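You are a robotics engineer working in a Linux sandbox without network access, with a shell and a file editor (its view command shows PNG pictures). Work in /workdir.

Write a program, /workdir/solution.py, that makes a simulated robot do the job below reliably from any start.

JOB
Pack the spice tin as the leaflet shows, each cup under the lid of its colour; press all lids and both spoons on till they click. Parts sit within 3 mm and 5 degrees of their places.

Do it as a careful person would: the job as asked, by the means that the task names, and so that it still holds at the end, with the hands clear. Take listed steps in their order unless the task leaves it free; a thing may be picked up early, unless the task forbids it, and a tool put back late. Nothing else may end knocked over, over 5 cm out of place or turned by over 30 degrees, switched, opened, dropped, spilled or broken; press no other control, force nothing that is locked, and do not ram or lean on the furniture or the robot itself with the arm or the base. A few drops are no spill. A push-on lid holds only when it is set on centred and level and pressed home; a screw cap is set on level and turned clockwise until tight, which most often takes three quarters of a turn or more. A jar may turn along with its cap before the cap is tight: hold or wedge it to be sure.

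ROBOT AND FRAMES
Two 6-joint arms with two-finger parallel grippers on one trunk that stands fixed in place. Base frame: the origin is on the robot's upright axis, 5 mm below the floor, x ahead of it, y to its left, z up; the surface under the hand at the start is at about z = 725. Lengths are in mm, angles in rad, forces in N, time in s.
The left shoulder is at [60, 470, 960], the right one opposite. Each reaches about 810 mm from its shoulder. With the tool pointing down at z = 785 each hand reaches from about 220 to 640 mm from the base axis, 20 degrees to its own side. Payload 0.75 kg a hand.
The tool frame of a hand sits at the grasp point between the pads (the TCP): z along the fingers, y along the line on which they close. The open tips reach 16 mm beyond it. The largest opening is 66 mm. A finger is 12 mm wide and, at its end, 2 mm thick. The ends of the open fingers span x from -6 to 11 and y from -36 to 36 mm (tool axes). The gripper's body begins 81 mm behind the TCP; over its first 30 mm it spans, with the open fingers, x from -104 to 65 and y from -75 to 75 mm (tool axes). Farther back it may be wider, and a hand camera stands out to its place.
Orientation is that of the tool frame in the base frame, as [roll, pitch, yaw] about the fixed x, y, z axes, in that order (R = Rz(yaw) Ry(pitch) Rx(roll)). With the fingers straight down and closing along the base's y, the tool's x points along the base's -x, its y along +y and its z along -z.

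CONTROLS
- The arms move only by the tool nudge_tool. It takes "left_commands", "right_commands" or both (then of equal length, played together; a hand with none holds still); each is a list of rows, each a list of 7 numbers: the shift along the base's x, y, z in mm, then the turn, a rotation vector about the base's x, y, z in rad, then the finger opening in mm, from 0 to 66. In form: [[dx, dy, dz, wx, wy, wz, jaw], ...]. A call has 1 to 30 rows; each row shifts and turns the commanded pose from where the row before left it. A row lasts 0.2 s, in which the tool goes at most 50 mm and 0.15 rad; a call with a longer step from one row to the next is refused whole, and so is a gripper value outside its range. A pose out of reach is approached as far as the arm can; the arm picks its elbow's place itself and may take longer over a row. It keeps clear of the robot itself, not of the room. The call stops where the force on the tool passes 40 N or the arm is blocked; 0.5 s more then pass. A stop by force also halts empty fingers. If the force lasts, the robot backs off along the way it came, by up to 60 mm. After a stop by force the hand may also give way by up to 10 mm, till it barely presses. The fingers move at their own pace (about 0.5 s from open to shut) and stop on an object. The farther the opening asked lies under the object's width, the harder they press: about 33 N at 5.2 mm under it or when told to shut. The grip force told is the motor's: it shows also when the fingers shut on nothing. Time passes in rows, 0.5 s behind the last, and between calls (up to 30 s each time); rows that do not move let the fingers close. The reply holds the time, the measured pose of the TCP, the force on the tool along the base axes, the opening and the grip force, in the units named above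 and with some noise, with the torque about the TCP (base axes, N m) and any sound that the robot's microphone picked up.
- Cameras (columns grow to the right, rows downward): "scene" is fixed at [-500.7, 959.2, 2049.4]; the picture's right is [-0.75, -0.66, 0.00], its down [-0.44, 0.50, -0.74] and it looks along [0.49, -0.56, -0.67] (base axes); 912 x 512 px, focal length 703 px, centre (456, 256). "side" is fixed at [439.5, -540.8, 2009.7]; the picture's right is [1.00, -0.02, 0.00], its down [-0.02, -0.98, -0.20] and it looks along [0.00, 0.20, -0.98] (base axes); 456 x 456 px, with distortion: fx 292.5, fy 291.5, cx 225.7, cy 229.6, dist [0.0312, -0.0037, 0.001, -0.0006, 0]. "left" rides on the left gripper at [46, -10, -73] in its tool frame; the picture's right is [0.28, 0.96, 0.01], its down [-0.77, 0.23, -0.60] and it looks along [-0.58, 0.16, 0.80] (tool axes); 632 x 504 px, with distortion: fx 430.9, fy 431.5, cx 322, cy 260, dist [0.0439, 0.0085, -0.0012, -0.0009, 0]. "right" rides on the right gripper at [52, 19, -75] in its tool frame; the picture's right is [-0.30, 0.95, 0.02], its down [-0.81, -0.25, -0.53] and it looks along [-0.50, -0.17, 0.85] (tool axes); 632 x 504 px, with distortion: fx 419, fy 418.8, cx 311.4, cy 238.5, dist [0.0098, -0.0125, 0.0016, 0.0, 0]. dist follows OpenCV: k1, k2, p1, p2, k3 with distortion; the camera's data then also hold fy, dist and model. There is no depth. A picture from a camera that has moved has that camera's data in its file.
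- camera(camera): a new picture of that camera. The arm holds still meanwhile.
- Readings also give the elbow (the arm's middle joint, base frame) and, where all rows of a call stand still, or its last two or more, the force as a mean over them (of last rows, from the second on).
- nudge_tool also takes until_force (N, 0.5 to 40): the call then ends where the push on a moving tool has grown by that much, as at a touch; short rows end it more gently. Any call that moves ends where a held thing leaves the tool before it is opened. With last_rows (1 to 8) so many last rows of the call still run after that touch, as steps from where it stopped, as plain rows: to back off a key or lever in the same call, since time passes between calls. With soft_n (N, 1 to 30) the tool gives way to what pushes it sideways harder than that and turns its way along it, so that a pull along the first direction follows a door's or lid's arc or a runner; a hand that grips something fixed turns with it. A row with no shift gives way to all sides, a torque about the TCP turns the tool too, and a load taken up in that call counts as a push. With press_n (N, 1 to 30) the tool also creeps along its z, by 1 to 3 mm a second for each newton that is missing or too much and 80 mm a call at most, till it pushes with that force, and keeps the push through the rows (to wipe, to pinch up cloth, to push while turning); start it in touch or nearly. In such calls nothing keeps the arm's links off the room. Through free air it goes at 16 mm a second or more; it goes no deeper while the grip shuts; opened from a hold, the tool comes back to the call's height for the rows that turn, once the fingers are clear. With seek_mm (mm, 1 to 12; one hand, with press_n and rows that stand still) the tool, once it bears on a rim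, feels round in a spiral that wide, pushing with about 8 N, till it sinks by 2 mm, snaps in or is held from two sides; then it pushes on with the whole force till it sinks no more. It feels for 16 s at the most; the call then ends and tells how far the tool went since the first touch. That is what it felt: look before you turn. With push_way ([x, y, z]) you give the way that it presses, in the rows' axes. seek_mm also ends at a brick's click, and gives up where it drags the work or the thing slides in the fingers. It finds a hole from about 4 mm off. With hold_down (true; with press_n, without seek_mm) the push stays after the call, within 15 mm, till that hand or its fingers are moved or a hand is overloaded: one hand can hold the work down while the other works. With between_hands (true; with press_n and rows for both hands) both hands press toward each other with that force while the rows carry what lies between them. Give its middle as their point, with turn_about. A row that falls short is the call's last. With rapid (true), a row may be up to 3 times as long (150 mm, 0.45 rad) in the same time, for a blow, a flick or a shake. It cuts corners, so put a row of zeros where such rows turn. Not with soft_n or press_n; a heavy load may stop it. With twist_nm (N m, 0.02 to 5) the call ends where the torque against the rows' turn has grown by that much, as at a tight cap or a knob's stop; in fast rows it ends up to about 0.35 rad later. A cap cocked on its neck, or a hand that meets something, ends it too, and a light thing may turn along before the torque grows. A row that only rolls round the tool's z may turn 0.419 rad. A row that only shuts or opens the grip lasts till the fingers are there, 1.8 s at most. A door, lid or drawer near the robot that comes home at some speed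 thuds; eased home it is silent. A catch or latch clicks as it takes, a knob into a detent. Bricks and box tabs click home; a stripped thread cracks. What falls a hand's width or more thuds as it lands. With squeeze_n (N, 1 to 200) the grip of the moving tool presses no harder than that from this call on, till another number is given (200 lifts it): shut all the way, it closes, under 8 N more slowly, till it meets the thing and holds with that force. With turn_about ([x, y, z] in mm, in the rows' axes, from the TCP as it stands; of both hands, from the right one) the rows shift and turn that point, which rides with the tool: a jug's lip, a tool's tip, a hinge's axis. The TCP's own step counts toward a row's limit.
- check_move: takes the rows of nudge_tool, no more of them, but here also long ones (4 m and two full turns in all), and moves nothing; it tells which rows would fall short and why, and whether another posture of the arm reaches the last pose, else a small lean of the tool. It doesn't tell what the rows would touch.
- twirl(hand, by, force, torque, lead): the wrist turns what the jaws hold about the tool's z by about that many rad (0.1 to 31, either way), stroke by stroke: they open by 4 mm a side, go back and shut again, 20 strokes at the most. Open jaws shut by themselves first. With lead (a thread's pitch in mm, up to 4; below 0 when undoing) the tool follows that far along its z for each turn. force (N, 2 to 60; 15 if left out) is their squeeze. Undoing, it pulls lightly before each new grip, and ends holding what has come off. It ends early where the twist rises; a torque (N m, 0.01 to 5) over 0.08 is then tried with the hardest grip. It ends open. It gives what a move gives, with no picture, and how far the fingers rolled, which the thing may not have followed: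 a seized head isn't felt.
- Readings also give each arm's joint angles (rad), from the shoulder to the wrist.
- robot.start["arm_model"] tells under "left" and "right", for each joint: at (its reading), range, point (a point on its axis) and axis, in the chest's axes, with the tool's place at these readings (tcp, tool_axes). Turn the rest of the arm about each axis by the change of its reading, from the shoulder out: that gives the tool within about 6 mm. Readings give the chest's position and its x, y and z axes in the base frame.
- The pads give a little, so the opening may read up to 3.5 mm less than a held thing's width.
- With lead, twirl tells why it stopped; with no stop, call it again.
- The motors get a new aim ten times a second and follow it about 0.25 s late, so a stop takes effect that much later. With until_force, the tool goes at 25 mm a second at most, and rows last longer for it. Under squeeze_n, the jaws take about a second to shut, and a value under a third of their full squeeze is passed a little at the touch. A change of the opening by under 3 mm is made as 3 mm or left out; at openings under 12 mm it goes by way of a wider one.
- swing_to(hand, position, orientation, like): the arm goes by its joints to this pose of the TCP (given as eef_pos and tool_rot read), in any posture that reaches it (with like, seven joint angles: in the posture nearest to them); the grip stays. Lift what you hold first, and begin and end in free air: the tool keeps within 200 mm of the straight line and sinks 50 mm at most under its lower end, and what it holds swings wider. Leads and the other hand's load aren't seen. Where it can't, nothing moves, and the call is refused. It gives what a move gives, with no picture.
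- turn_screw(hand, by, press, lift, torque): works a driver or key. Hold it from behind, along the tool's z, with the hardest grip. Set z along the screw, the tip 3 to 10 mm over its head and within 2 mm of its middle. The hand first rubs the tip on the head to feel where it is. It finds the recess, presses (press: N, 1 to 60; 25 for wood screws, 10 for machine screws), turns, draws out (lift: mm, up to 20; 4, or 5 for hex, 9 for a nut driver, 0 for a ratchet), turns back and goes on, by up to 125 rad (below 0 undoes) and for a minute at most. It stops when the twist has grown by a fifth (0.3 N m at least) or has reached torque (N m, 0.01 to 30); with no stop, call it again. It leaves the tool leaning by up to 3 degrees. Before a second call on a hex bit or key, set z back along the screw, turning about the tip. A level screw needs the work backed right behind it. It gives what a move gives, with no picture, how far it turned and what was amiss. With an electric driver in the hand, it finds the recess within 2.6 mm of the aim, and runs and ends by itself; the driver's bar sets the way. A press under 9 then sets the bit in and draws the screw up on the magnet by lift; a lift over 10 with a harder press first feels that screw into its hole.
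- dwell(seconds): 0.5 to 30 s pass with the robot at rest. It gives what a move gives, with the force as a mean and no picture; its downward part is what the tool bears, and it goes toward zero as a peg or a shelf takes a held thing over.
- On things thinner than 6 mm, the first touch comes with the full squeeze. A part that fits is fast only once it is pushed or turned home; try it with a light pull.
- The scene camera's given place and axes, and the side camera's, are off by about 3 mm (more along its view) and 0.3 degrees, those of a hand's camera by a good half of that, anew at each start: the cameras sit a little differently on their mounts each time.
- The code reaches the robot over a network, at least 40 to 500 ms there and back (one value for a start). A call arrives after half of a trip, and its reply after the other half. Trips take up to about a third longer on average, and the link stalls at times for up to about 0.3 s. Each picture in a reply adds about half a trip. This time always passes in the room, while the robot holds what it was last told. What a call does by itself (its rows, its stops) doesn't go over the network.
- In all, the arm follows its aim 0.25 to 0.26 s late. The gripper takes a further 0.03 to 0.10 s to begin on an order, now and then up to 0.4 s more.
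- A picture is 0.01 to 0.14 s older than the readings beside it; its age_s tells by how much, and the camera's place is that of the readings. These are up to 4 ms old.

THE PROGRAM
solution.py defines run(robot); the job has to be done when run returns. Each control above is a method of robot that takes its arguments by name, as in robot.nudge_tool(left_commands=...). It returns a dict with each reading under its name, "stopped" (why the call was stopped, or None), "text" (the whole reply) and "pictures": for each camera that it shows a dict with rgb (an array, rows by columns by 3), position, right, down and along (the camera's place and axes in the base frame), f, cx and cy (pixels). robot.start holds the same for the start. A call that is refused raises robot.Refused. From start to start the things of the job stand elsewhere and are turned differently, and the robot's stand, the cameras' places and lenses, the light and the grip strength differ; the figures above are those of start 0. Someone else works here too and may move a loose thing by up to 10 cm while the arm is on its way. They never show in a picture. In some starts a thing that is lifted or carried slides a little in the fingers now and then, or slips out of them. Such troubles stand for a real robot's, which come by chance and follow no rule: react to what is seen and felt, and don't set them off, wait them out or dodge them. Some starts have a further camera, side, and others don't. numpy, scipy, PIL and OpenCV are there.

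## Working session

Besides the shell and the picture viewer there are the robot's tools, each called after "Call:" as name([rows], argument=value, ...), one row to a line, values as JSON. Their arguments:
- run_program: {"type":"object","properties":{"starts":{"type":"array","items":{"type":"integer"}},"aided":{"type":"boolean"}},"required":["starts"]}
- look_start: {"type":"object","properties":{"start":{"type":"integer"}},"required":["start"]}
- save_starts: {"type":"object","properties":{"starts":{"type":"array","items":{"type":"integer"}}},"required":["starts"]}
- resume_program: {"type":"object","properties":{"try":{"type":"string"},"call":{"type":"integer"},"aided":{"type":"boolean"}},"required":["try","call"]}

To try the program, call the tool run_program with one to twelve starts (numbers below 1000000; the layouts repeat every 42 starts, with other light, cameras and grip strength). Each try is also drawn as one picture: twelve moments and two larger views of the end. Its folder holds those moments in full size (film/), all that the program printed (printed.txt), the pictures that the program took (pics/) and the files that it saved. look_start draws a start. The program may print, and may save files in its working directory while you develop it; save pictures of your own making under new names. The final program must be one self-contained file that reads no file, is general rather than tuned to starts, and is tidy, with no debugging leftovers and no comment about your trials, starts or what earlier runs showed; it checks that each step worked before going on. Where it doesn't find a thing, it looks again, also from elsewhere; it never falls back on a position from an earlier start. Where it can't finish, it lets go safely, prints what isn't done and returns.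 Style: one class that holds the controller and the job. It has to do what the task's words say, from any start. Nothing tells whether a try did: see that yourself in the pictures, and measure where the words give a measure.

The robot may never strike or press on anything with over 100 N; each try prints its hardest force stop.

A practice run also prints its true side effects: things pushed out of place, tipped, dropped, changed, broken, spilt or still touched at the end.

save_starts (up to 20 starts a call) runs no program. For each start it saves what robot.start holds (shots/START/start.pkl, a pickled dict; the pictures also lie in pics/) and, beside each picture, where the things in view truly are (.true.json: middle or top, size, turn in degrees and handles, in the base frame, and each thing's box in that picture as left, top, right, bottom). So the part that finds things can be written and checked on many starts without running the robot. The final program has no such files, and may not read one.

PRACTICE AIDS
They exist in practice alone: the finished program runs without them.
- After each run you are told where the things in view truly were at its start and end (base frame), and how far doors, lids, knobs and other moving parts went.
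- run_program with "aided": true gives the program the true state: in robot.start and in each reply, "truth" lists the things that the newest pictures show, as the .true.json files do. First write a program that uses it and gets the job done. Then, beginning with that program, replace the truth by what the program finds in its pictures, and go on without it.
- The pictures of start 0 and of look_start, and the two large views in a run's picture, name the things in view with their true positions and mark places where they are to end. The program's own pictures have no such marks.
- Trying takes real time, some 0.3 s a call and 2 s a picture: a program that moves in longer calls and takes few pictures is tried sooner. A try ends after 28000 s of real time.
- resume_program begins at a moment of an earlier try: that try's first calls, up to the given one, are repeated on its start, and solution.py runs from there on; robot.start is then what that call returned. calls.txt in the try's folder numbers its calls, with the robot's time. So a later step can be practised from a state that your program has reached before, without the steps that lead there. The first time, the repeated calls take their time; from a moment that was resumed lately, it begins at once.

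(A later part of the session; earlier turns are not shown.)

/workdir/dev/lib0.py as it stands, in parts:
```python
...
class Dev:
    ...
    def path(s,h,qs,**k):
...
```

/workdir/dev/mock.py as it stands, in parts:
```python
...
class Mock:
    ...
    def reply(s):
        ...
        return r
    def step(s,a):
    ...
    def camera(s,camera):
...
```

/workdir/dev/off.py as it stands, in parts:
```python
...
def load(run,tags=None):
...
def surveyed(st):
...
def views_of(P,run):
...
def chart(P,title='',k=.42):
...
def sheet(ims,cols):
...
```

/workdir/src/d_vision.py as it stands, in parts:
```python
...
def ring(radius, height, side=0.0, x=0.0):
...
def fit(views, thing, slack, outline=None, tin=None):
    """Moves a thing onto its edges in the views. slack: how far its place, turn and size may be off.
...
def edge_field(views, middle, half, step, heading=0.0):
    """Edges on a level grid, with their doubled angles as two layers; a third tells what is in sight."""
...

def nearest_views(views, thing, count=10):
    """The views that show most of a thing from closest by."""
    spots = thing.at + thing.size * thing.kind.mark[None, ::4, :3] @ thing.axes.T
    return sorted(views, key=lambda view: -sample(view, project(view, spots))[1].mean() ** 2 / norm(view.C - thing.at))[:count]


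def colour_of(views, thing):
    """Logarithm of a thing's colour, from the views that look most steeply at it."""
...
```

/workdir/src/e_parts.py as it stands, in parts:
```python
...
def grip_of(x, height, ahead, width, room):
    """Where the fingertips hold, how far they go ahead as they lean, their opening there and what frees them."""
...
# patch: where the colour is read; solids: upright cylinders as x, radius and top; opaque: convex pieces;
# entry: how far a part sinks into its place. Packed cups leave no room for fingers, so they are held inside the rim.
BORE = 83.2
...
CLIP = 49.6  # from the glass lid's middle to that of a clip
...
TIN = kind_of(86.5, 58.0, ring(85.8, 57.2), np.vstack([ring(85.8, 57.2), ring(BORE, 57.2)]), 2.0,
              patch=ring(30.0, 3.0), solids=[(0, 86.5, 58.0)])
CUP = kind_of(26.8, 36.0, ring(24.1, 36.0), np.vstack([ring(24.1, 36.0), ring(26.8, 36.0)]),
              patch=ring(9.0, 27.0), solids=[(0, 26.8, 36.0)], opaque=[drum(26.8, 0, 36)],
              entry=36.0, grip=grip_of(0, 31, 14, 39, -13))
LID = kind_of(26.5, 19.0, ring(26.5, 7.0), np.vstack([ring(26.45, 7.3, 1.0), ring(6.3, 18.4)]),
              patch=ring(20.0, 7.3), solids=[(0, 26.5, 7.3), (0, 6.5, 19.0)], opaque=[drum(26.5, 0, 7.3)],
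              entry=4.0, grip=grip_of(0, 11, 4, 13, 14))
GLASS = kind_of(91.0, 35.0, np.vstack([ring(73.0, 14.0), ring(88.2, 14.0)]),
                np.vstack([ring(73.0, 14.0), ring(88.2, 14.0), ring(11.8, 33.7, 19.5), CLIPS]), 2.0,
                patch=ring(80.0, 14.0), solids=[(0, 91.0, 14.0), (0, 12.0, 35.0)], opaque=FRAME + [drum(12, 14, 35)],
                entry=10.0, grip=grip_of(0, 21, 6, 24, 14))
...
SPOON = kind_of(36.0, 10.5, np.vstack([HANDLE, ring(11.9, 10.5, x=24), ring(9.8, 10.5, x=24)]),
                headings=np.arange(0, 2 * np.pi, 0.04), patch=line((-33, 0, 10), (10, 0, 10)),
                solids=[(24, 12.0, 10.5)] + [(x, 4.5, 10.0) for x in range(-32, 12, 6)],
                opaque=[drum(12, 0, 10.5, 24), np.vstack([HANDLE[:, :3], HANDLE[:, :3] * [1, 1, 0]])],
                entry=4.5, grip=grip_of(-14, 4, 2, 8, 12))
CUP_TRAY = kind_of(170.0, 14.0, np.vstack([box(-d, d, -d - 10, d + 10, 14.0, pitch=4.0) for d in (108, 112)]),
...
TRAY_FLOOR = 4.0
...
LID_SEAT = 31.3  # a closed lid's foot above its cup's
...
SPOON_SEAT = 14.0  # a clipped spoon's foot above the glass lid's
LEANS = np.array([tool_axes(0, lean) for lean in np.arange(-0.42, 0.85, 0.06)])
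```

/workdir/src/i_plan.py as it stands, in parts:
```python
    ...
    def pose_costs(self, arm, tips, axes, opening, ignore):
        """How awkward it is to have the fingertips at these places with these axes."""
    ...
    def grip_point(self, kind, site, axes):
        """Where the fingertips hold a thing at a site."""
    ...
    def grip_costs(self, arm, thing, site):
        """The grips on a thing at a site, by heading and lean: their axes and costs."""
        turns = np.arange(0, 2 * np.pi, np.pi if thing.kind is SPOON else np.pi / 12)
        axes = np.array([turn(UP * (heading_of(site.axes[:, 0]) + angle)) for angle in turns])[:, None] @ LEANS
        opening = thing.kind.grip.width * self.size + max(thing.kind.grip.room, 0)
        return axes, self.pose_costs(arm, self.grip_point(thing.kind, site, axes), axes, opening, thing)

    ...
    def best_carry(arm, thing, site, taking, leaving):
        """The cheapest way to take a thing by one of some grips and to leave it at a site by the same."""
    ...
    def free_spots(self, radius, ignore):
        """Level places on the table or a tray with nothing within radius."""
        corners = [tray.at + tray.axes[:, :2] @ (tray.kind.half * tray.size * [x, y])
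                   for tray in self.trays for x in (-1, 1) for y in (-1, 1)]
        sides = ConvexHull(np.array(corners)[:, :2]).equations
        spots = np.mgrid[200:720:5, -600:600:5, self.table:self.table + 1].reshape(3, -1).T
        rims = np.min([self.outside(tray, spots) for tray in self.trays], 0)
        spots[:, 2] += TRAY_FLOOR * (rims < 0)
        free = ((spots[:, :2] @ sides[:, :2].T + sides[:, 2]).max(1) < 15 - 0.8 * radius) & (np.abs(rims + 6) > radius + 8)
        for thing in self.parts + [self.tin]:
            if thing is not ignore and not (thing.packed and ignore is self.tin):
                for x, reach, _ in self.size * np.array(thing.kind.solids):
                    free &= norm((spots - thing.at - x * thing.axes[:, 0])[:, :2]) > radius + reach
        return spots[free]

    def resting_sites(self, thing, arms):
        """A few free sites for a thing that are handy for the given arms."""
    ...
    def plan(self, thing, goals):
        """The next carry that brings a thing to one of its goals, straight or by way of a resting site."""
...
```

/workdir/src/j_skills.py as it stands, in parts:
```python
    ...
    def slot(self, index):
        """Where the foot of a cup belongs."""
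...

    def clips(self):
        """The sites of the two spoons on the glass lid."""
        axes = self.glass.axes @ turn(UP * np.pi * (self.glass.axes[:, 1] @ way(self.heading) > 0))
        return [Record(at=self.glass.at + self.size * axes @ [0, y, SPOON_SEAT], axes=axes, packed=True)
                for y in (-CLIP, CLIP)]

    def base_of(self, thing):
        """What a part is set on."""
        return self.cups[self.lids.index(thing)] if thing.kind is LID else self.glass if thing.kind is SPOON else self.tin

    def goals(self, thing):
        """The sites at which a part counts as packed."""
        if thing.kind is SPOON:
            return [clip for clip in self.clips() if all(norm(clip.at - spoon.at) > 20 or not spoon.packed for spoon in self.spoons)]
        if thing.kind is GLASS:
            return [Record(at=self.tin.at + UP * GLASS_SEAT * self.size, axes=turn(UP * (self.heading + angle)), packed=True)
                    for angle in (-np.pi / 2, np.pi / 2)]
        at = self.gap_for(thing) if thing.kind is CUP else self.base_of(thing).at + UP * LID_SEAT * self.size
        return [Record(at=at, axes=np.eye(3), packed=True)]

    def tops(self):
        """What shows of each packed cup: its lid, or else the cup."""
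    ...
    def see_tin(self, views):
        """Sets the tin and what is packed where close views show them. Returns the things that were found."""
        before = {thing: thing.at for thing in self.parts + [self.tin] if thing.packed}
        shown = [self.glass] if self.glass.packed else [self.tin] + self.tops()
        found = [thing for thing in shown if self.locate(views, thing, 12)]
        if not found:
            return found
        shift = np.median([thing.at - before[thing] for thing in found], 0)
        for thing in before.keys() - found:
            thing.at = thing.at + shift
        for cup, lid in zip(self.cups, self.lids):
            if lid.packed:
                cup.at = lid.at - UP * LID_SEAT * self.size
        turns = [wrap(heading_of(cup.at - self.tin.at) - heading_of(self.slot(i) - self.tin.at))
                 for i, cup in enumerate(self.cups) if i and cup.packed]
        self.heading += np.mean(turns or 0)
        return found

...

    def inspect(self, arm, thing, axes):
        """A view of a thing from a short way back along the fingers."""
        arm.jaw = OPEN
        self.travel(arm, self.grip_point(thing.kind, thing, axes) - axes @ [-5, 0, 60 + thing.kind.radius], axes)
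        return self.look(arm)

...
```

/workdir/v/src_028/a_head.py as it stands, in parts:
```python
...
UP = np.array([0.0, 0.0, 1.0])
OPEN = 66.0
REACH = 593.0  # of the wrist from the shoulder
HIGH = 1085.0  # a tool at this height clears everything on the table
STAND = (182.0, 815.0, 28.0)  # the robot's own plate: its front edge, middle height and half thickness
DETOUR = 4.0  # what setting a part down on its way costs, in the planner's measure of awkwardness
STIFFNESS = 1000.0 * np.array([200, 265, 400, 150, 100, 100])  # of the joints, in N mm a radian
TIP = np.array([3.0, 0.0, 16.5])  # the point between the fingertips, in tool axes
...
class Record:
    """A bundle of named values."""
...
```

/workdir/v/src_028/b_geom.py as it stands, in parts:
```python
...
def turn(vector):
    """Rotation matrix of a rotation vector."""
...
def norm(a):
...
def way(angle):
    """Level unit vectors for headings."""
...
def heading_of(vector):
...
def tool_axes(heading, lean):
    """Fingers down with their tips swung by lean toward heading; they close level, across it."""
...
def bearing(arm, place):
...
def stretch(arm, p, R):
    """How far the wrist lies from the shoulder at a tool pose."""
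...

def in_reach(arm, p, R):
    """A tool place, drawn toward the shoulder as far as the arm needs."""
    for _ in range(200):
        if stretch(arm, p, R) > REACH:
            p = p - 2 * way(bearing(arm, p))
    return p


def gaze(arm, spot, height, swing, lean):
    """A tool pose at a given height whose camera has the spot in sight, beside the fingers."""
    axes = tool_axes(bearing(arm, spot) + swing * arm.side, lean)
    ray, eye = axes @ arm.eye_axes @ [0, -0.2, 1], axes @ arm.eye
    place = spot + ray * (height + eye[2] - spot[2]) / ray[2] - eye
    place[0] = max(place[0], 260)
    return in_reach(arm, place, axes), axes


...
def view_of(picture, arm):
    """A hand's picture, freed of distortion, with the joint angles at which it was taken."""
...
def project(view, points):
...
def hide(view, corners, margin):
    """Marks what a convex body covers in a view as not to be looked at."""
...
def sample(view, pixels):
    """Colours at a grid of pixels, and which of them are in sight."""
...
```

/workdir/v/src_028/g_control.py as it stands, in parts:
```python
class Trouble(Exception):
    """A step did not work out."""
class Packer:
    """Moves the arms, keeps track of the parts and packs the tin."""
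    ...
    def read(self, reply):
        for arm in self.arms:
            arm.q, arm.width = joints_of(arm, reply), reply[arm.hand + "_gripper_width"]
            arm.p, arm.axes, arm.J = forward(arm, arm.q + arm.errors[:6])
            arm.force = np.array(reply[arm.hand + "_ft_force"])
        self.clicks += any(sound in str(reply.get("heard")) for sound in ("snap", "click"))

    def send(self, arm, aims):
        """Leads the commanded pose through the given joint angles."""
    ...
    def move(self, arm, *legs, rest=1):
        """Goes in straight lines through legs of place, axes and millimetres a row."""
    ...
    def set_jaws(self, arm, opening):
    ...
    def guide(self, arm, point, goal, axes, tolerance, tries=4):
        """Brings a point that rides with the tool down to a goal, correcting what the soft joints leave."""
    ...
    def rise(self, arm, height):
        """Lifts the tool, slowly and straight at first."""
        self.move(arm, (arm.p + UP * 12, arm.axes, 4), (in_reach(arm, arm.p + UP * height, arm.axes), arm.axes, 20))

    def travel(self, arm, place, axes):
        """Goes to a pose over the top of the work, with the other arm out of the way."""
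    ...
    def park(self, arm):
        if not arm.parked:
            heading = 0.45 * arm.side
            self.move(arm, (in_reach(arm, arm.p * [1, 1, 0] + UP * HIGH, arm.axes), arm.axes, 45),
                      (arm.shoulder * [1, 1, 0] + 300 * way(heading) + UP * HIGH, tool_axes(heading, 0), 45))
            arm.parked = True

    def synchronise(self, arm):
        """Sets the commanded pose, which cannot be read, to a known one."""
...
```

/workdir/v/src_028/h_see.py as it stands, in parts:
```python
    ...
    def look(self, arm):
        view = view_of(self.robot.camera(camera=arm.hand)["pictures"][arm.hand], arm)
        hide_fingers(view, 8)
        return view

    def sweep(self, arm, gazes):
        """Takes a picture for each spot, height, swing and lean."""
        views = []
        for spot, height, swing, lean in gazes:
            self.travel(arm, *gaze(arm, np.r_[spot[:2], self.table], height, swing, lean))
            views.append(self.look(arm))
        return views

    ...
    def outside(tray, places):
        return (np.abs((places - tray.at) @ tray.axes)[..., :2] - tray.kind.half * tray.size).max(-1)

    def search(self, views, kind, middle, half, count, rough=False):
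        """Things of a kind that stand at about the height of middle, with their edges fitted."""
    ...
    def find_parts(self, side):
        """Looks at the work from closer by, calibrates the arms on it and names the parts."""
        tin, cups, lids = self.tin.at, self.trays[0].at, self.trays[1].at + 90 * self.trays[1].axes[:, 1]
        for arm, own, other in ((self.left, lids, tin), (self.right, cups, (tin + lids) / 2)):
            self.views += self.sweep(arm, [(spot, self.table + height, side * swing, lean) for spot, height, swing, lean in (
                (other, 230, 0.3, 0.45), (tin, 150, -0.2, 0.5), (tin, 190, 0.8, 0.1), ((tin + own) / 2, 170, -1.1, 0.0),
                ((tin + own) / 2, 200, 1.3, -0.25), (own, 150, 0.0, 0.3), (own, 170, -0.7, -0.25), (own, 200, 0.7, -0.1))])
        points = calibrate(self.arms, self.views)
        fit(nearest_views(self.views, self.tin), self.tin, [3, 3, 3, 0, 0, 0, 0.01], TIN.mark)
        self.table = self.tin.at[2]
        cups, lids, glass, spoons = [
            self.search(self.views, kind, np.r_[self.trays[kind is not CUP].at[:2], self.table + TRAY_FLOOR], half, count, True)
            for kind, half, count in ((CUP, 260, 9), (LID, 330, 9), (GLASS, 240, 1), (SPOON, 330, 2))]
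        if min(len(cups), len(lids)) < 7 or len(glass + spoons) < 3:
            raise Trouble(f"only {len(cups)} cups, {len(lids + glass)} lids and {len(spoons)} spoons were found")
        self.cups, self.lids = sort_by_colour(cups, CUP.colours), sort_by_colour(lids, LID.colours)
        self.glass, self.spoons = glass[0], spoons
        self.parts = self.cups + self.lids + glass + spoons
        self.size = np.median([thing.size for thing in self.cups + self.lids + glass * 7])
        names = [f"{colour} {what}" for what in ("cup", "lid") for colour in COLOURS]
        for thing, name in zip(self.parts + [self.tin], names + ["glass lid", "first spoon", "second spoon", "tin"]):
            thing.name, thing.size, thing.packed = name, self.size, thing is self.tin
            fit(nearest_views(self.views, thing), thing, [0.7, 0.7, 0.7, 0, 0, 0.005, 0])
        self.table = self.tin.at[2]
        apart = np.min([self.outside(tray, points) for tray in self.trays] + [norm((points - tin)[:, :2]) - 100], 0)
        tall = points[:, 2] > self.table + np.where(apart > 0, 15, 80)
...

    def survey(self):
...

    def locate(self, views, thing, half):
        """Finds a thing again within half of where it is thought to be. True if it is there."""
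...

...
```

View /workdir/v/a.png

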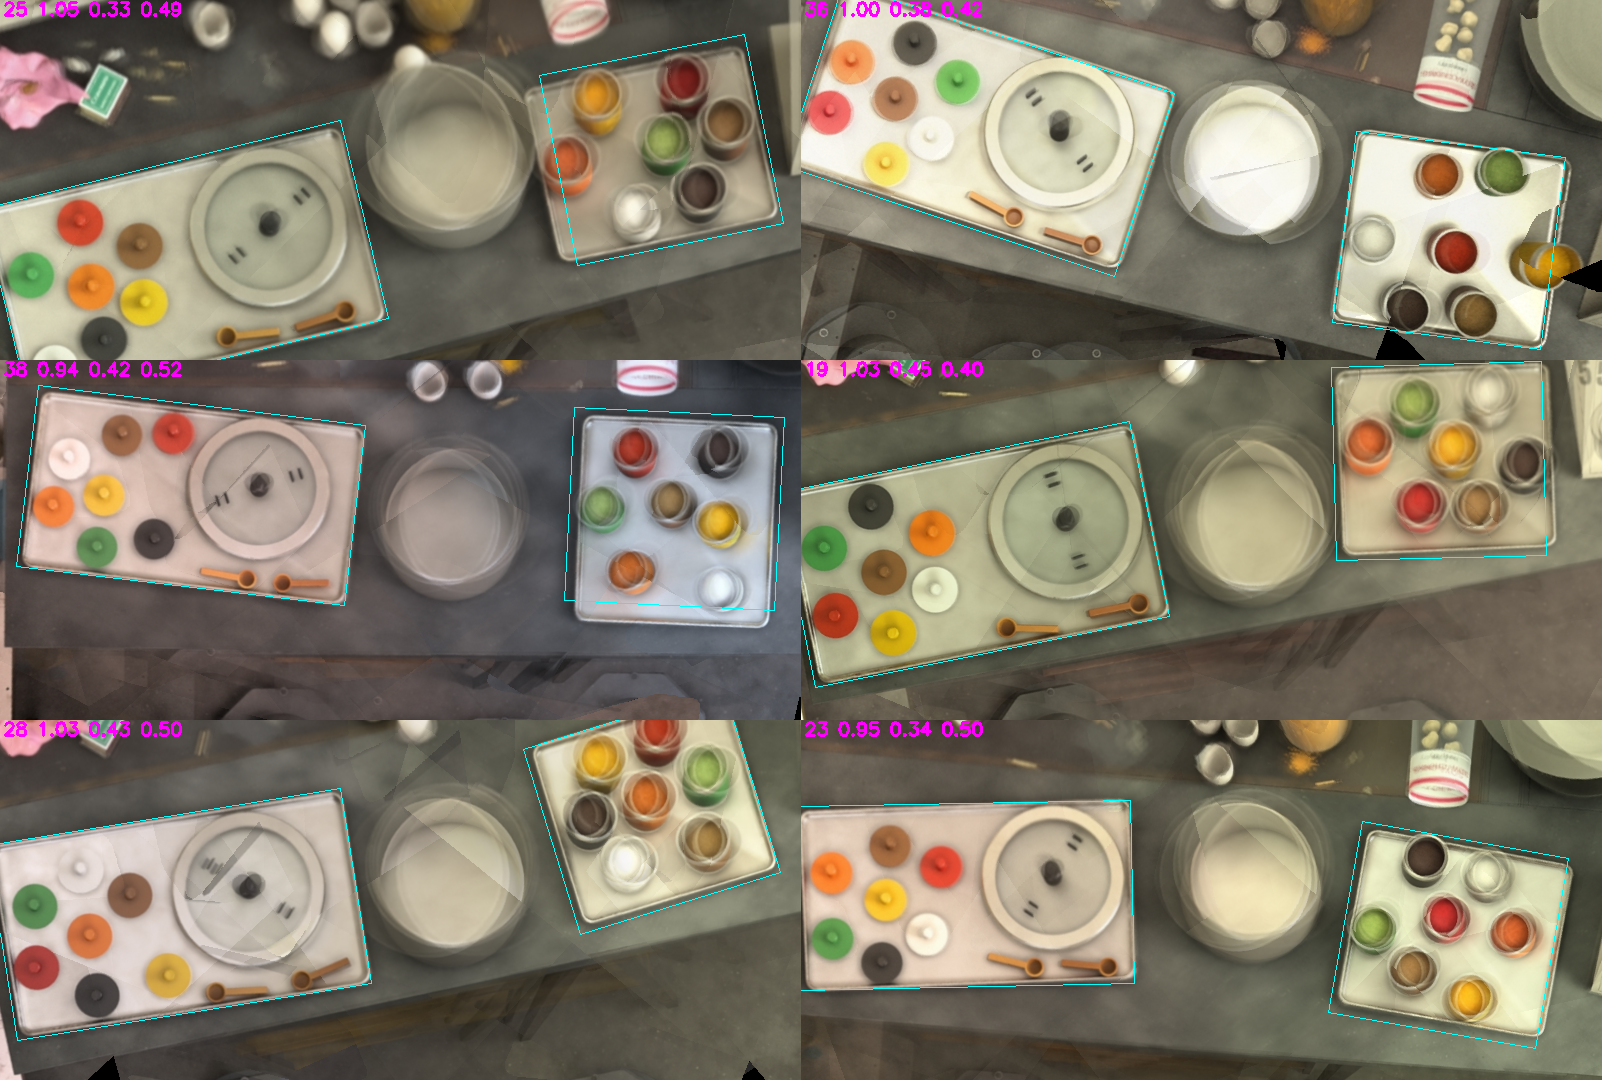

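```bash
cd /workdir && cat > dev/ed.py <<'E'
def sub(f,*pairs):
    f='/workdir/'+f;s=open(f).read()
    for a,b in pairs:
        assert s.count(a)==1,(f,a,s.count(a)); s=s.replace(a,b)
    open(f,'w').write(s)
def cut(f,a,b,new):
    f='/workdir/'+f;s=open(f).read();i=s.index(a);j=s.index(b,i+1) if b else len(s);open(f,'w').write(s[:i]+new+s[j:])
E
python - <<'E'
exec(open('/workdir/dev/ed.py').read())
sub('src/a_head.py',("REACH = 593.0  # of the wrist from the shoulder\n","REACH = 590.0  # of the wrist from the shoulder\nEASY_REACH = 570.0  # beyond this, the joints' friction reads as nearly enough force to stop the arm\n"),
 ("STIFFNESS =","HOPELESS = 150.0  # a carry that costs more is not tried\nSTIFFNESS ="))
cut('src/b_geom.py','def in_reach','def gaze','''def in_reach(arm, p, R, reach=EASY_REACH):
    """A tool place, drawn toward the shoulder as far as the arm needs."""
    for _ in range(200):
        if stretch(arm, p, R) > reach:
            p = p - 2 * way(bearing(arm, p))
    return p


''')
sub('src/d_vision.py',('def nearest_views','''def fit_tray(views, tray):
    """Sets each side of a tray where its rim shows."""
    half = tray.kind.half * tray.size
    field = edge_field(views, tray.at + UP * tray.kind.height, half.max() + 40, 2.0, heading_of(tray.axes[:, 0]))[..., 0]
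    cells, sides = (np.arange(len(field)) - len(field) // 2) * 2.0, []
    for lines, (across, along) in ((field, half), (-field.T, half[::-1])):
        rims = np.convolve(lines[np.abs(cells) < along - 30].mean(0), np.hanning(7) / 3, "same")
        sides.append([cells[np.argmax(rims - ((cells - side * (across - 6)) / 70) ** 2)] for side in (-1, 1)])
    tray.at, tray.half = tray.at + tray.axes[:, :2] @ np.mean(sides, 1), np.ptp(sides, 1) / 2 + 4


def nearest_views'''))
sub('src/e_parts.py',("patch=ring(30.0, 3.0), solids=[(0, 86.5, 58.0)])","patch=ring(30.0, 3.0), solids=[(0, 86.5, 58.0)], hook=(0, 66, 48))"),
 ("entry=4.5, grip=grip_of(-14, 4, 2, 8, 12))","entry=4.5, grip=grip_of(-14, 4, 2, 8, 12), hook=(24, 0, 6.5))"),
 ("# entry: how far a part sinks into its place. Packed","# entry: how far a part sinks into its place; hook: x, radius and height at which shut fingers can draw it along.\n# Packed"))
sub('src/g_control.py',('''        self.clicks += any(sound in str(reply.get("heard")) for sound in ("snap", "click"))
''','''        self.listen(reply)

    def listen(self, reply):
        self.clicks += any(sound in str(reply.get("heard")) for sound in ("snap", "click"))
        return reply
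'''),("(in_reach(arm, arm.p + UP * height, arm.axes), arm.axes, 20))","\n                  (in_reach(arm, arm.p + UP * height, arm.axes, REACH), arm.axes, 20))"),
 ("            heading = 0.45 * arm.side\n","            heading, lean = 0.45 * arm.side, lean_for(arm, 0.0)\n"),("tool_axes(heading, 0), 45))","tool_axes(heading, lean), 45))"))
sub('src/g_control.py',("arm.axes, 4), \n","arm.axes, 4),\n"))
sub('src/b_geom.py',('def gaze(','''def lean_for(arm, lean):
    """The given lean, unless the arm has a load to keep level."""
    return np.arctan2(-arm.hold_axes[0, 2], -arm.hold_axes[2, 2]) if arm.load else lean


def holds(arm):
    """Whether a load still keeps the fingers from where they were sent."""
    return arm.load is not None and abs(arm.width - arm.jaw) > 2.5


def gaze('''),("swing * arm.side, lean)","swing * arm.side, lean_for(arm, lean))"))
sub('src/h_see.py',('view_of(self.robot.camera(camera=arm.hand)["pictures"]','view_of(self.listen(self.robot.camera(camera=arm.hand))["pictures"]'),
 ("""            self.travel(arm, *gaze(arm, np.r_[spot[:2], self.table], height, swing, lean))
""","""            self.attempt(self.travel, arm, *gaze(arm, np.r_[spot[:2], self.table], height, swing, lean))
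"""),("""        views = []
""","""        views, arm.jaw = [], arm.jaw if arm.load else OPEN
"""),
 ("tray.kind.half * tray.size).max(-1)","tray.half).max(-1)"),
 ("""        self.table = self.tin.at[2]
        apart =""","""        self.table = self.tin.at[2]
        for tray in self.trays:
            tray.at[2] = self.table
            fit_tray(self.views, tray)
        apart ="""))
cut('src/h_see.py','    def locate(',None,'''    def nearest_arm(self, place):
        return min(self.arms, key=lambda arm: norm(place - arm.shoulder))

    def sightings(self, views, thing, middle, half):
        """Whatever looks like a thing within half of middle, but for the parts that are known to be there."""
        return [found for found in self.search(views, thing.kind, middle, half, 1 + min(int(half / 15), 9))
                if all(norm(other.at - found.at) > 20 for other in self.parts
                       if other is not thing and other.kind is thing.kind)]

    @staticmethod
    def adopt(thing, found):
        flip = thing.kind is GLASS and found.axes[:, 0] @ thing.axes[:, 0] < 0
        thing.at, thing.axes = found.at, found.axes @ turn(UP * np.pi * flip)

    def locate(self, views, thing):
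        """Sets a thing where the views show it, close to where it is thought to be. True if it is there."""
        for found in self.sightings(views, thing, thing.at, 12):
            self.adopt(thing, found)
            return True
        return False

    def seek(self, thing):
        """Looks for a thing that is not where it was: near by at first, then all over the work."""
        before, views = thing.at, []
        levels = [before[2]] if thing.packed else [self.table + 3, self.goals(thing)[0].at[2] + 3]
        for spot in [before, self.tin.at] + [tray.at for tray in self.trays]:
            views += self.sweep(self.nearest_arm(spot), [(spot, self.table + 260, swing, 0.1) for swing in (-0.7, 0.7)])
            found = [sighting for level in levels for sighting in self.sightings(views, thing, np.r_[spot[:2], level], 220)]
            merits = [sighting.score + sighting.support - 0.6 * np.std(sighting.colour - thing.colour) for sighting in found]
            if max(merits, default=0) > 1.0:
                self.adopt(thing, found[np.argmax(merits)])
                for other in self.parts + [self.tin]:
                    if thing.packed and other.packed and other is not thing:
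                        other.at = other.at + thing.at - before
                return
        raise Trouble(f"the {thing.name} was not found")

    def see_load(self, arm):
        """Measures how the load sits in the fingers. Returns the view, with the load masked out, and if it was seen."""
        view, thing = self.look(arm), arm.load
        if not holds(arm):
            raise Trouble(f"the {thing.name} slipped from the fingers")
        for slack in (1.0, 2.5, 5.0):
            thing.at, thing.axes = view.p + view.axes @ arm.hold, view.axes @ arm.hold_axes
            if fit([view], thing, slack * np.array([1.5, 1.5, 1.5, 0.025, 0.025, 0.015, 0]))[0] > 0.55:
                arm.hold, arm.hold_axes = view.axes.T @ (thing.at - view.p), view.axes.T @ thing.axes
                for piece in thing.kind.opaque:
                    hide(view, thing.at + thing.size * piece @ thing.axes.T, 4)
                return view, True
        return view, False
''')
sub('src/h_see.py',("""            fit(nearest_views(self.views, thing), thing, [0.7, 0.7, 0.7, 0, 0, 0.005, 0])
""","""            near = nearest_views(self.views, thing)
            fit(near, thing, [0.7, 0.7, 0.7, 0, 0, 0.005, 0])
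            thing.colour = colour_of(near, thing)
"""))
sub('src/i_plan.py',("(tray.kind.half * tray.size * [x, y])","(tray.half * [x, y])"))
open('/workdir/src/i_plan.py','a').write('''
    def place_for_tin(self):
        """Where the tin is handiest for both arms, without leaving its place by much."""
        def strain(distance):
            return (np.maximum(distance - 600, 0) / 30) ** 2

        spots = self.free_spots(TIN.radius * self.size + 3, self.tin)
        spots = spots[(norm(spots - self.tin.at) < 44) & (spots[:, 0] < self.tin.at[0] + 5) & (spots[:, 2] == self.table)]
        spots = np.vstack([self.tin.at, spots])
        right, left = (norm((spots - arm.shoulder)[:, :2]) for arm in self.arms)
        glass = np.minimum(left, np.maximum(right, norm((self.glass.at - self.right.shoulder)[:2])))
        costs = 3 * strain(glass) + sum(np.minimum(strain(own + 50), strain(other + 50) + DETOUR)
                                        for own, other in ((right, left), (left, right)))
        return spots[np.argmin(costs + 4 * (np.arange(len(spots)) > 0))]

    def choose_heading(self):
        """Turns the ring of cups so that the spoons will lie along an arm, whichever way is handiest."""
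        parts, self.parts, costs = self.parts, self.spoons, {}
        for arm, side in product(self.arms, (-1, 1)):
            self.heading = bearing(arm, self.tin.at) + side * np.pi / 2
            clips = self.clips(self.goals(self.glass)[0])
            costs[self.heading] = sum(min(self.plan(spoon, clips).cost, HOPELESS) + self.handiest(spoon, clip)[0]
                                      for spoon, clip in zip(self.spoons, clips))
        self.parts, self.heading = parts, min(costs, key=costs.get)

    def handiest(self, thing, site):
        """The cost, the arm and the axes of the best grip on a thing at a site."""
        grips = [(arm, *self.grip_costs(arm, thing, site)) for arm in self.arms]
        arm, axes, costs = min(grips, key=lambda grip: grip[2].min())
        return costs.min(), arm, axes.reshape(-1, 3, 3)[costs.argmin()]
''')
cut('src/j_skills.py','    def clips(','    def base_of','''    def clips(self, glass):
        """The sites of the two spoons on the glass lid."""
        axes = glass.axes @ turn(UP * np.pi * (glass.axes[:, 1] @ way(self.heading) > 0))
        return [Record(at=glass.at + self.size * axes @ [0, y, SPOON_SEAT], axes=axes, packed=True) for y in (-CLIP, CLIP)]

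''')
sub('src/j_skills.py',("""            return [clip for clip in self.clips() if all(norm(clip.at - spoon.at) > 20 or not spoon.packed for spoon in self.spoons)]
""","""            return [clip for clip in self.clips(self.glass)
                    if all(norm(clip.at - spoon.at) > 20 or not spoon.packed for spoon in self.spoons)]
"""),("self.locate(views, thing, 12)]","self.locate(views, thing)]"))
cut('src/j_skills.py','    def inspect(',None,'''    def inspect(self, arm, thing, tips, axes):
        """Finds a thing from a short way back along the fingers."""
        arm.jaw = OPEN
        self.travel(arm, tips - axes @ [-5, 0, 60 + thing.kind.radius], axes)
        self.synchronise(arm)
        views = [self.look(arm)]
        if not (thing in self.see_tin(views) if thing.packed else self.locate(views, thing)):
            before = thing.at
            self.seek(self.tin if thing.packed else thing)
            if norm(thing.at - before) > 5:
                raise Trouble(f"the {thing.name} was moved")

    def reach_for(self, arm, thing, tips, axes, opening):
        """Brings the fingertips straight down to a place on a thing."""
        above = np.r_[tips[:2], thing.at[2] + thing.kind.height * self.size + 5]
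        arm.jaw = opening
        self.move(arm, (in_reach(arm, above + UP * 25 - axes @ TIP, axes, REACH), axes, 20),
                  (above + UP * 8 - axes @ TIP, axes, 8))
        self.guide(arm, TIP, above, axes, 1.5)
        if self.guide(arm, TIP, tips, axes, 1.0)[2] > 2:
            raise Trouble(f"the fingers did not get down to the {thing.name}")

    def drag(self, thing, goal):
        """Hooks the shut fingers inside a thing's rim and draws it along."""
        x, radius, height = self.size * np.array(thing.kind.hook)
        onward = way(heading_of(goal - thing.at))
        hook = x * thing.axes[:, 0] + radius * onward + UP * height
        arm = self.nearest_arm(thing.at + hook)
        poses = (HEADINGS[:, None] @ LEANS).reshape(-1, 3, 3)
        axes = poses[self.pose_costs(arm, thing.at + hook, poses, 0, thing).argmin()]
        self.inspect(arm, thing, thing.at + UP * height, axes)
        self.reach_for(arm, thing, thing.at + hook, axes, 0)
        shift = (goal - thing.at) * [1, 1, 0]
        self.move(arm, (arm.p + shift + 0.14 * radius * onward, axes, 4))
        thing.at = thing.at + shift
        self.move(arm, (arm.p - 0.07 * radius * onward + UP * 3, axes, 3), (arm.p + UP * 40, axes, 10))
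        self.seek(thing)

    def grasp(self, arm, thing, axes):
        kind, expected = thing.kind, thing.axes
        self.inspect(arm, thing, self.grip_point(kind, thing, axes) + SPOON_VIEW * (kind is SPOON) * axes[:, 0], axes)
        if kind in (GLASS, SPOON):
            change = heading_of((thing.axes @ expected.T)[:, 0])
            if abs(change) > 0.15:
                raise Trouble(f"the {thing.name} has turned")
            axes = turn(UP * change) @ axes
        width = kind.grip.width * self.size
        self.reach_for(arm, thing, self.grip_point(kind, thing, axes), axes, width + kind.grip.room)
        self.set_jaws(arm, max(width - 9 * np.sign(kind.grip.room), 0))
        arm.load = thing
        arm.hold, arm.hold_axes = arm.axes.T @ (thing.at - arm.p) * [1, 0, 1], axes.T @ thing.axes
        if not holds(arm) or abs(arm.width - width) > 5 + 0.2 * width:
            self.release(arm, thing)
            raise Trouble(f"the fingers missed the {thing.name}")

    def hold_pose(self, arm, site, axes):
        """The tool's axes, near the given ones, at which its load stands as at the site."""
        level = site.axes @ arm.hold_axes.T
        if arm.load.kind in (CUP, LID):
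            level = turn(UP * (heading_of(axes[:, 1]) - heading_of(level[:, 1]))) @ level
        return level

    def vantage(self, arm, view, site, place, axes):
        """The tool place near the given one from which a site shows best past the load in the view."""
        base = self.base_of(arm.load)
        edge = base.at + base.size * base.kind.outline[:, :3] @ base.axes.T
        edge = edge[norm((edge - site.at)[:, :2]) < (55 if base is self.glass else np.inf)]
        places = place + np.mgrid[-70:71:10, -70:71:10, 0:1].reshape(3, -1).T
        seen = sample(view, project(view, (edge - places[:, None]) @ axes @ view.axes.T + view.p))[1].mean(1)
        costs = self.pose_costs(arm, places + axes @ TIP, np.tile(axes, (len(places), 1, 1)), arm.width, arm.load)
        return places[np.argmax(np.minimum(seen, 0.85) - 0.002 * norm(places - place) - np.minimum(costs, 500) / 20)]

    def bring(self, carry):
        """Carries the load over its site. Returns the site as a close look shows it, and the tool's axes for it."""
        arm, site, thing = carry.arm, carry.site, carry.arm.load
        self.rise(arm, 55)
        height = max(self.tin.at[2] + TIN.height * self.size + (50 if thing.kind is SPOON else 22), site.at[2] + 45)
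        place = np.r_[site.at[:2], height] - carry.leave @ arm.hold
        if site.packed:
            place = self.vantage(arm, self.see_load(arm)[0], site, place, carry.leave)
        self.travel(arm, place, carry.leave)
        view, seen = self.see_load(arm)
        if site.packed:
            if not seen:
                raise Trouble(f"the {thing.name} sits askew in the fingers")
            found = self.see_tin([view])
            if self.base_of(thing) not in found and len(found) < 2:
                before = self.tin.at
                self.seek(self.glass if self.glass.packed else self.tin)
                site.at = site.at + self.tin.at - before
                raise Trouble("the tin was moved")
            site = min(self.goals(thing), key=lambda goal: norm(goal.at - site.at) + np.abs(goal.axes - site.axes).sum())
        axes = self.hold_pose(arm, site, carry.leave)
        if stretch(arm, site.at - axes @ arm.hold, axes) > REACH + 3:
            raise Trouble(f"the {thing.name} cannot be set down as it is held")
        inward = (self.tin.at - site.at) * [0.06, 0.06, 0] * site.packed
        self.move(arm, (in_reach(arm, np.r_[site.at[:2], height - 8] + inward - axes @ arm.hold, axes, REACH), axes, 15))
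        self.guide(arm, arm.hold, site.at + inward / 2 + UP * (thing.kind.entry * self.size + 14), axes, 2.0)
        return site, axes

    def lower(self, arm, site, axes):
        """Lines the load up just over its site and lets it down."""
        entry = arm.load.kind.entry * self.size * site.packed
        self.guide(arm, arm.hold, site.at + UP * (entry + 5), axes, 0.6 if site.packed else 3, 7)
        if entry > 15:
            if self.guide(arm, arm.hold, site.at + UP * (entry - 7), axes, 3, 1)[2] > 4.5:
                raise Trouble(f"the {arm.load.name} caught on its neighbours")
            self.guide(arm, arm.hold, site.at + UP * 7, axes, 1.5)
        self.guide(arm, arm.hold, site.at + UP, axes, 3, 1)

    def press(self, arm, goal, clicks):
        """Bears down harder and harder on the load, keeping it over the goal, till it has clicked."""
        slack = arm.aim - arm.q
        for _ in range(16):
            if self.clicks > clicks or arm.force[2] > 30:
                break
            lever, J = arm.axes @ arm.hold, arm.J.copy()
            J[:3] += np.cross(J[3:].T, lever).T
            aside = np.linalg.solve(J, np.r_[0.7 * (goal - arm.p - lever)[:2], 0, 0, 0, 0])
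            self.send(arm, [arm.aim + aside - 3 * J[2] / STIFFNESS] * 2)
        self.send(arm, [arm.q + slack] * 2)

    def settle(self, arm, goal):
        """Takes the weight of the load and eases it to the goal."""
        axes = arm.axes
        goal = np.r_[goal[:2], min((arm.p + axes @ arm.hold)[2], goal[2] + 1) + 1]
        self.move(arm, (arm.p + UP * 3, axes, 2))
        self.guide(arm, arm.hold, goal, axes, 0.6, 6)

    def release(self, arm, site):
        thing, arm.load = arm.load, None
        thing.at, thing.axes, thing.packed = np.r_[(arm.p + arm.axes @ arm.hold)[:2], site.at[2]], site.axes, site.packed
        self.set_jaws(arm, thing.kind.grip.width * self.size + thing.kind.grip.room)
        self.rise(arm, 40)

    def put(self, carry):
        arm, thing = carry.arm, carry.arm.load
        site, axes = self.bring(carry)
        clicks = self.clicks
        if not site.packed:
            self.lower(arm, site, axes)
            self.guide(arm, arm.hold, site.at - UP, axes, 3, 2)
        elif thing.kind is CUP:
            self.lower(arm, site, axes)
            self.see_tin([self.see_load(arm)[0]])
            self.guide(arm, arm.hold, self.slot(self.cups.index(thing)), axes, 0.6, 6)
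        else:
            if self.attempt(self.lower, arm, site, axes):
                self.attempt(self.press, arm, site.at, clicks)
            if self.clicks == clicks:
                raise Trouble(f"the {thing.name} did not click")
            if thing.kind is LID:
                self.attempt(self.settle, arm, self.slot(self.lids.index(thing)) + UP * LID_SEAT * self.size)
        self.release(arm, site)
''')
sub('src/j_skills.py',("SPOON_VIEW * (kind is SPOON) * axes[:, 0]","axes @ [20, 0, -15] * (kind is SPOON)"))
sub('src/e_parts.py',("LEANS =","HEADINGS = np.array([turn(UP * angle) for angle in np.arange(24) * np.pi / 12])\nLEANS ="))
sub('src/i_plan.py',("""        turns = np.arange(0, 2 * np.pi, np.pi if thing.kind is SPOON else np.pi / 12)
        axes = np.array([turn(UP * (heading_of(site.axes[:, 0]) + angle)) for angle in turns])[:, None] @ LEANS
""","""        axes = turn(UP * heading_of(site.axes[:, 0])) @ HEADINGS[::12 if thing.kind is SPOON else 1, None] @ LEANS
"""))
open('/workdir/src/k_job.py','w').write('''
    # ------------------------------------------------------------ the job

    def attempt(self, step, *values):
        """Runs a step. False if it met with trouble."""
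        try:
            step(*values)
        except Trouble as trouble:
            self.trouble = trouble
            return False
        return True

    def set_aside(self, arm):
        """Puts the load down on a free spot."""
        thing, lean = arm.load, np.argmax(LEANS[:, 2] @ arm.hold_axes[:, 2])
        carries = []
        for site in self.resting_sites(thing, [arm]):
            grips = [values[:, lean:lean + 1] for values in self.grip_costs(arm, thing, site)]
            carries.append(self.best_carry(arm, thing, site, grips, grips))
        for carry in sorted(carries, key=lambda carry: carry.cost)[:3]:
            if holds(arm):
                self.attempt(self.put, carry)

    def transfer(self, thing):
        """Brings a part to its place, or a stage nearer to it."""
        carry = self.plan(thing, self.goals(thing))
        if carry.cost > HOPELESS:
            if thing.kind is SPOON:
                self.drag(thing, thing.at + 70 * way(heading_of(self.trays[1].at - thing.at) / 2))
            raise Trouble(f"the {thing.name} cannot be reached")
        arm = carry.arm
        self.grasp(arm, thing, carry.take)
        for _ in range(3):
            if holds(arm):
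                self.attempt(self.put, carry)
        if holds(arm):
            self.set_aside(arm)
        if arm.load:
            thing.at, arm.load = np.r_[(arm.p + arm.axes @ arm.hold)[:2], self.table + TRAY_FLOOR], None
            self.attempt(self.rise, arm, 40)
            self.seek(thing)

    def pack(self, things):
        for thing in things:
            for _ in range(9):
                if not thing.packed:
                    self.attempt(self.transfer, thing)
            if not thing.packed:
                raise self.trouble

    def review(self):
        """Looks the tin over from two sides. Returns the views."""
        for _ in range(2):
            arm = self.nearest_arm(self.tin.at)
            views = self.sweep(arm, [(self.tin.at, self.table + 175, swing, 0.25) for swing in (-0.4, 0.4)])
            if self.see_tin(views):
                break
            self.seek(self.glass if self.glass.packed else self.tin)
        return views

    def straighten(self, thing, goal):
        _, arm, axes = self.handiest(thing, thing)
        self.grasp(arm, thing, axes)
        self.attempt(self.settle, arm, np.r_[self.slot(goal)[:2], thing.at[2]])
        self.release(arm, thing)

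    def tidy(self):
        """Eases cups that stand off their places back to them."""
        for _ in range(5):
            self.review()
            misses = [norm((cup.at - self.slot(i))[:2]) for i, cup in enumerate(self.cups)]
            if max(misses) < 1.7:
                return
            self.attempt(self.straighten, self.tops()[np.argmax(misses)], np.argmax(misses))

    def check_spoons(self):
        views = self.review()
        for spoon in self.spoons:
            clip = min(self.clips(self.glass), key=lambda clip: norm(clip.at - spoon.at))
            spoon.packed = self.locate(views, spoon) and norm(spoon.at - clip.at) < 3

    def run(self):
        try:
            self.survey()
            place = self.place_for_tin()
            for _ in range(2):
                if 10 < norm(place - self.tin.at) < 50:
                    self.attempt(self.drag, self.tin, place)
            self.choose_heading()
            for things in (self.cups, self.lids):
                self.pack(things)
                self.tidy()
            self.pack([self.glass] + self.spoons)
            self.check_spoons()
            self.pack(self.spoons)
        except Trouble as trouble:
            left = ", ".join(thing.name for thing in self.parts if not thing.packed)
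            print(f"Stopped because {trouble}. Not packed: {left or 'all parts'}.")
        for arm in sorted(self.arms, key=lambda arm: arm.parked):
            self.attempt(self.park, arm)


def run(robot):
    Packer(robot).run()
''')
E
cat > dev/t6.py <<'E'
exec(open('/workdir/dev/off.py').read())
def dry(P):
    o=[]
    for t in P.cups+P.lids+[P.glass]+P.spoons:
        s=''
        for _ in range(3):
            c=P.plan(t,P.goals(t));s+='%s%.0f/%.0f/%.0f'%(c.arm.hand[0],c.cost,100*np.arccos(-c.take[2,2]),stretch(c.arm,P.grip_point(t.kind,c.site,c.leave)-c.leave@TIP,c.leave))
            t.at,t.axes,t.packed=c.site.at,c.site.axes,c.site.packed
            if t.packed: break
            s+='>'
        o.append(s)
    print('  ',*o[:7]);print('  ',*o[7:14]);print('  ',*o[14:])
def prepared(st):
    P=surveyed(st)
    if not hasattr(P.trays[0],'half'):
        import os
        if not os.path.exists(f'/tmp/tr{st}.pkl'):
            V,T=views_of(P,f'029_start{st}')
            for t in P.trays: t.at[2]=P.table;fit_tray(V,t)
            pickle.dump([(t.at,t.half) for t in P.trays],open(f'/tmp/tr{st}.pkl','wb'))
        for t,(a,h) in zip(P.trays,pickle.load(open(f'/tmp/tr{st}.pkl','rb'))): t.at,t.half=a,h
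    return P
if __name__=='__main__':
  ims=[]
  for st in map(int,sys.argv[1:]):
    P=prepared(st);d=lambda:np.round([norm((P.tin.at-a.shoulder)[:2]) for a in P.arms]);d0=d();p=P.place_for_tin();s=p-P.tin.at;P.tin.at=p
    t=time.time();P.choose_heading();print(st,d0,s[:2].round(),d(),'heading',round(np.degrees(P.heading)),round(time.time()-t),[t.half for t in P.trays]);ims.append(chart(P,str(st)));dry(P)
  sheet(ims,3)
E
python dev/t6.py 23 24 9 12 28 19 38 8 10 25 36 11
```

```text
23 [655. 699.] [-42.  12.] [633. 662.] heading -138 0 [array([109., 128.]), array([111., 202.])]
   r2/42/553 r0/18/547 r4/30/570 r6/54/569 r7/54/583 r6/48/582 r6/36/585
   l3/48/567 l4/48/569 l5/6/542>r1/36/548 l7/6/542>r3/48/563 l4/48/571 l1/36/548 l1/36/546
   l4/48/572 l5/42/566 l6/42/566
24 [645. 763.] [-40.  14.] [622. 726.] heading -51 1 [array([117., 132.]), array([109., 197.])]
   r1/36/553 r6/42/572 r4/48/576 r6/48/576 r7/42/567 r1/24/538 r1/18/552
   l6/30/549>r1/36/550 l6/30/549>r1/36/552 l8/24/537>r4/48/572 l8/18/550>r4/48/571 l5/48/580 l6/30/549>r1/30/519 l6/36/537>r1/30/519
   l60/30/498>l55/78/581 l12/24/573>r5/30/551 l12/24/575>r5/30/551
9 [640. 668.] [-40.  14.] [623. 631.] heading -139 1 [array([122., 120.]), array([113., 203.])]
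   r1/36/555 r0/12/549 r2/24/562 r5/42/573 r5/54/575 r5/48/574 r5/30/585
   l2/42/547 l2/42/550 l5/48/583 l5/48/582 l2/42/549 l0/18/551 l0/18/551
   l2/42/549 l3/30/560 l4/30/560
12 [634. 688.] [-39.  19.] [619. 649.] heading -139 2 [array([123., 119.]), array([123., 223.])]
   r1/36/551 r0/12/540 r1/24/558 r4/48/566 r6/54/576 r5/48/573 r3/36/574
   l2/48/554 l2/48/556 l6/12/501>r2/42/519 l6/0/526>r2/48/550 l2/48/556 l1/24/552 l1/24/552
   l3/48/555 l4/42/553 l8/0/518>l4/42/553
28 [627. 651.] [-27.  12.] [617. 624.] heading -41 1 [array([116., 122.]), array([120., 213.])]
   r1/36/549 r4/48/578 r4/48/576 r5/54/566 r4/42/570 r0/18/538 r0/12/550
   l1/36/553 l6/54/574 l2/48/552 l1/24/543 l0/12/546 l1/30/546 l3/48/566
   l2/36/554 l3/12/574 l818/0/493>r804/78/454>r2/24/557
19 [613. 647.] [-34.   8.] [596. 619.] heading -142 1 [array([114., 130.]), array([121., 218.])]
   r1/24/551 r0/6/532 r0/12/550 r2/42/563 r2/48/562 r3/42/562 r2/24/567
   l1/36/548 l1/36/550 l4/48/575 l4/48/574 l1/36/550 l0/12/549 l0/12/549
   l1/36/549 l3/30/548 l2/30/548
38 [626. 614.] [-40.  -8.] [595. 595.] heading -38 0 [array([122., 121.]), array([109., 198.])]
   r1/24/550 r3/42/564 r2/48/550 r3/42/566 r4/30/573 r0/6/542 r1/0/554
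   l1/24/548 l2/48/551 l1/30/551 l0/12/538 l0/6/536 l0/18/549 l2/42/549
   l1/24/551 l1/0/555 rinf/42/674
8 [602. 701.] [-34.  23.] [594. 661.] heading -141 1 [array([110., 129.]), array([110., 200.])]
   r1/24/549 r0/0/545 r1/18/550 r2/42/559 r2/48/555 r3/42/568 r2/24/558
   l3/48/567 l3/48/568 l23/66/581 l23/66/580 l3/48/568 l1/36/546 l1/30/558
   l3/48/567 l7/42/566 l5/42/566
10 [690. 604.] [-38.  21.] [683. 562.] heading -134 0 [array([117., 128.]), array([109., 199.])]
   r6/54/583 r3/36/564 r13/48/574>l6/54/510 r13/48/574>l6/54/536 r15/48/574>l7/54/511 r17/48/574>l9/54/571 r18/48/574>l10/54/574
   l0/12/540 l0/12/542 l1/30/548 l1/30/548 l0/12/542 l0/0/521 l0/0/521
   l0/12/542 l1/6/542 l1/6/542
25 [611. 804.] [-42. -10.] [570. 785.] heading -56 1 [array([110., 137.]), array([123., 223.])]
   r0/12/549 r1/36/540 r1/36/556 r2/36/559 r2/18/560 r0/6/512 r0/6/513
   rinf/42/646 rinf/42/653 rinf/42/699 rinf/42/695 l60/78/583 rinf/42/594 rinf/42/599
   l17/24/536>r12/60/473 r5/42/474 r6/24/538>r0/6/550
36 [446. 802.] [0. 0.] [446. 802.] heading 122 1 [array([117., 133.]), array([116., 210.])]
   r0/0/450 r0/0/450 r0/0/402 r0/0/402 r0/0/450 r0/0/498 r0/0/498
   l6/48/552>r0/0/450 l6/48/552>r0/0/453 l6/48/552>r0/0/403 l6/48/552>r0/0/403 l6/48/552>r0/0/453 l6/48/552>r0/0/499 l6/48/552>r0/0/499
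   r2/36/435 r5/36/392 r0/6/455
11 [477. 579.] [0. 0.] [477. 579.] heading 150 2 [array([116., 123.]), array([121., 219.])]
   r0/0/480 r0/12/473 r0/24/476 r0/0/431 r0/0/481 r0/0/530 r0/0/530
   l1/18/545 l0/0/538 l1/18/553 l2/42/549 l2/42/549 l1/18/542 l0/0/531
   l0/18/547 r550/60/433>r0/0/499 r529/54/392>r0/0/499
```

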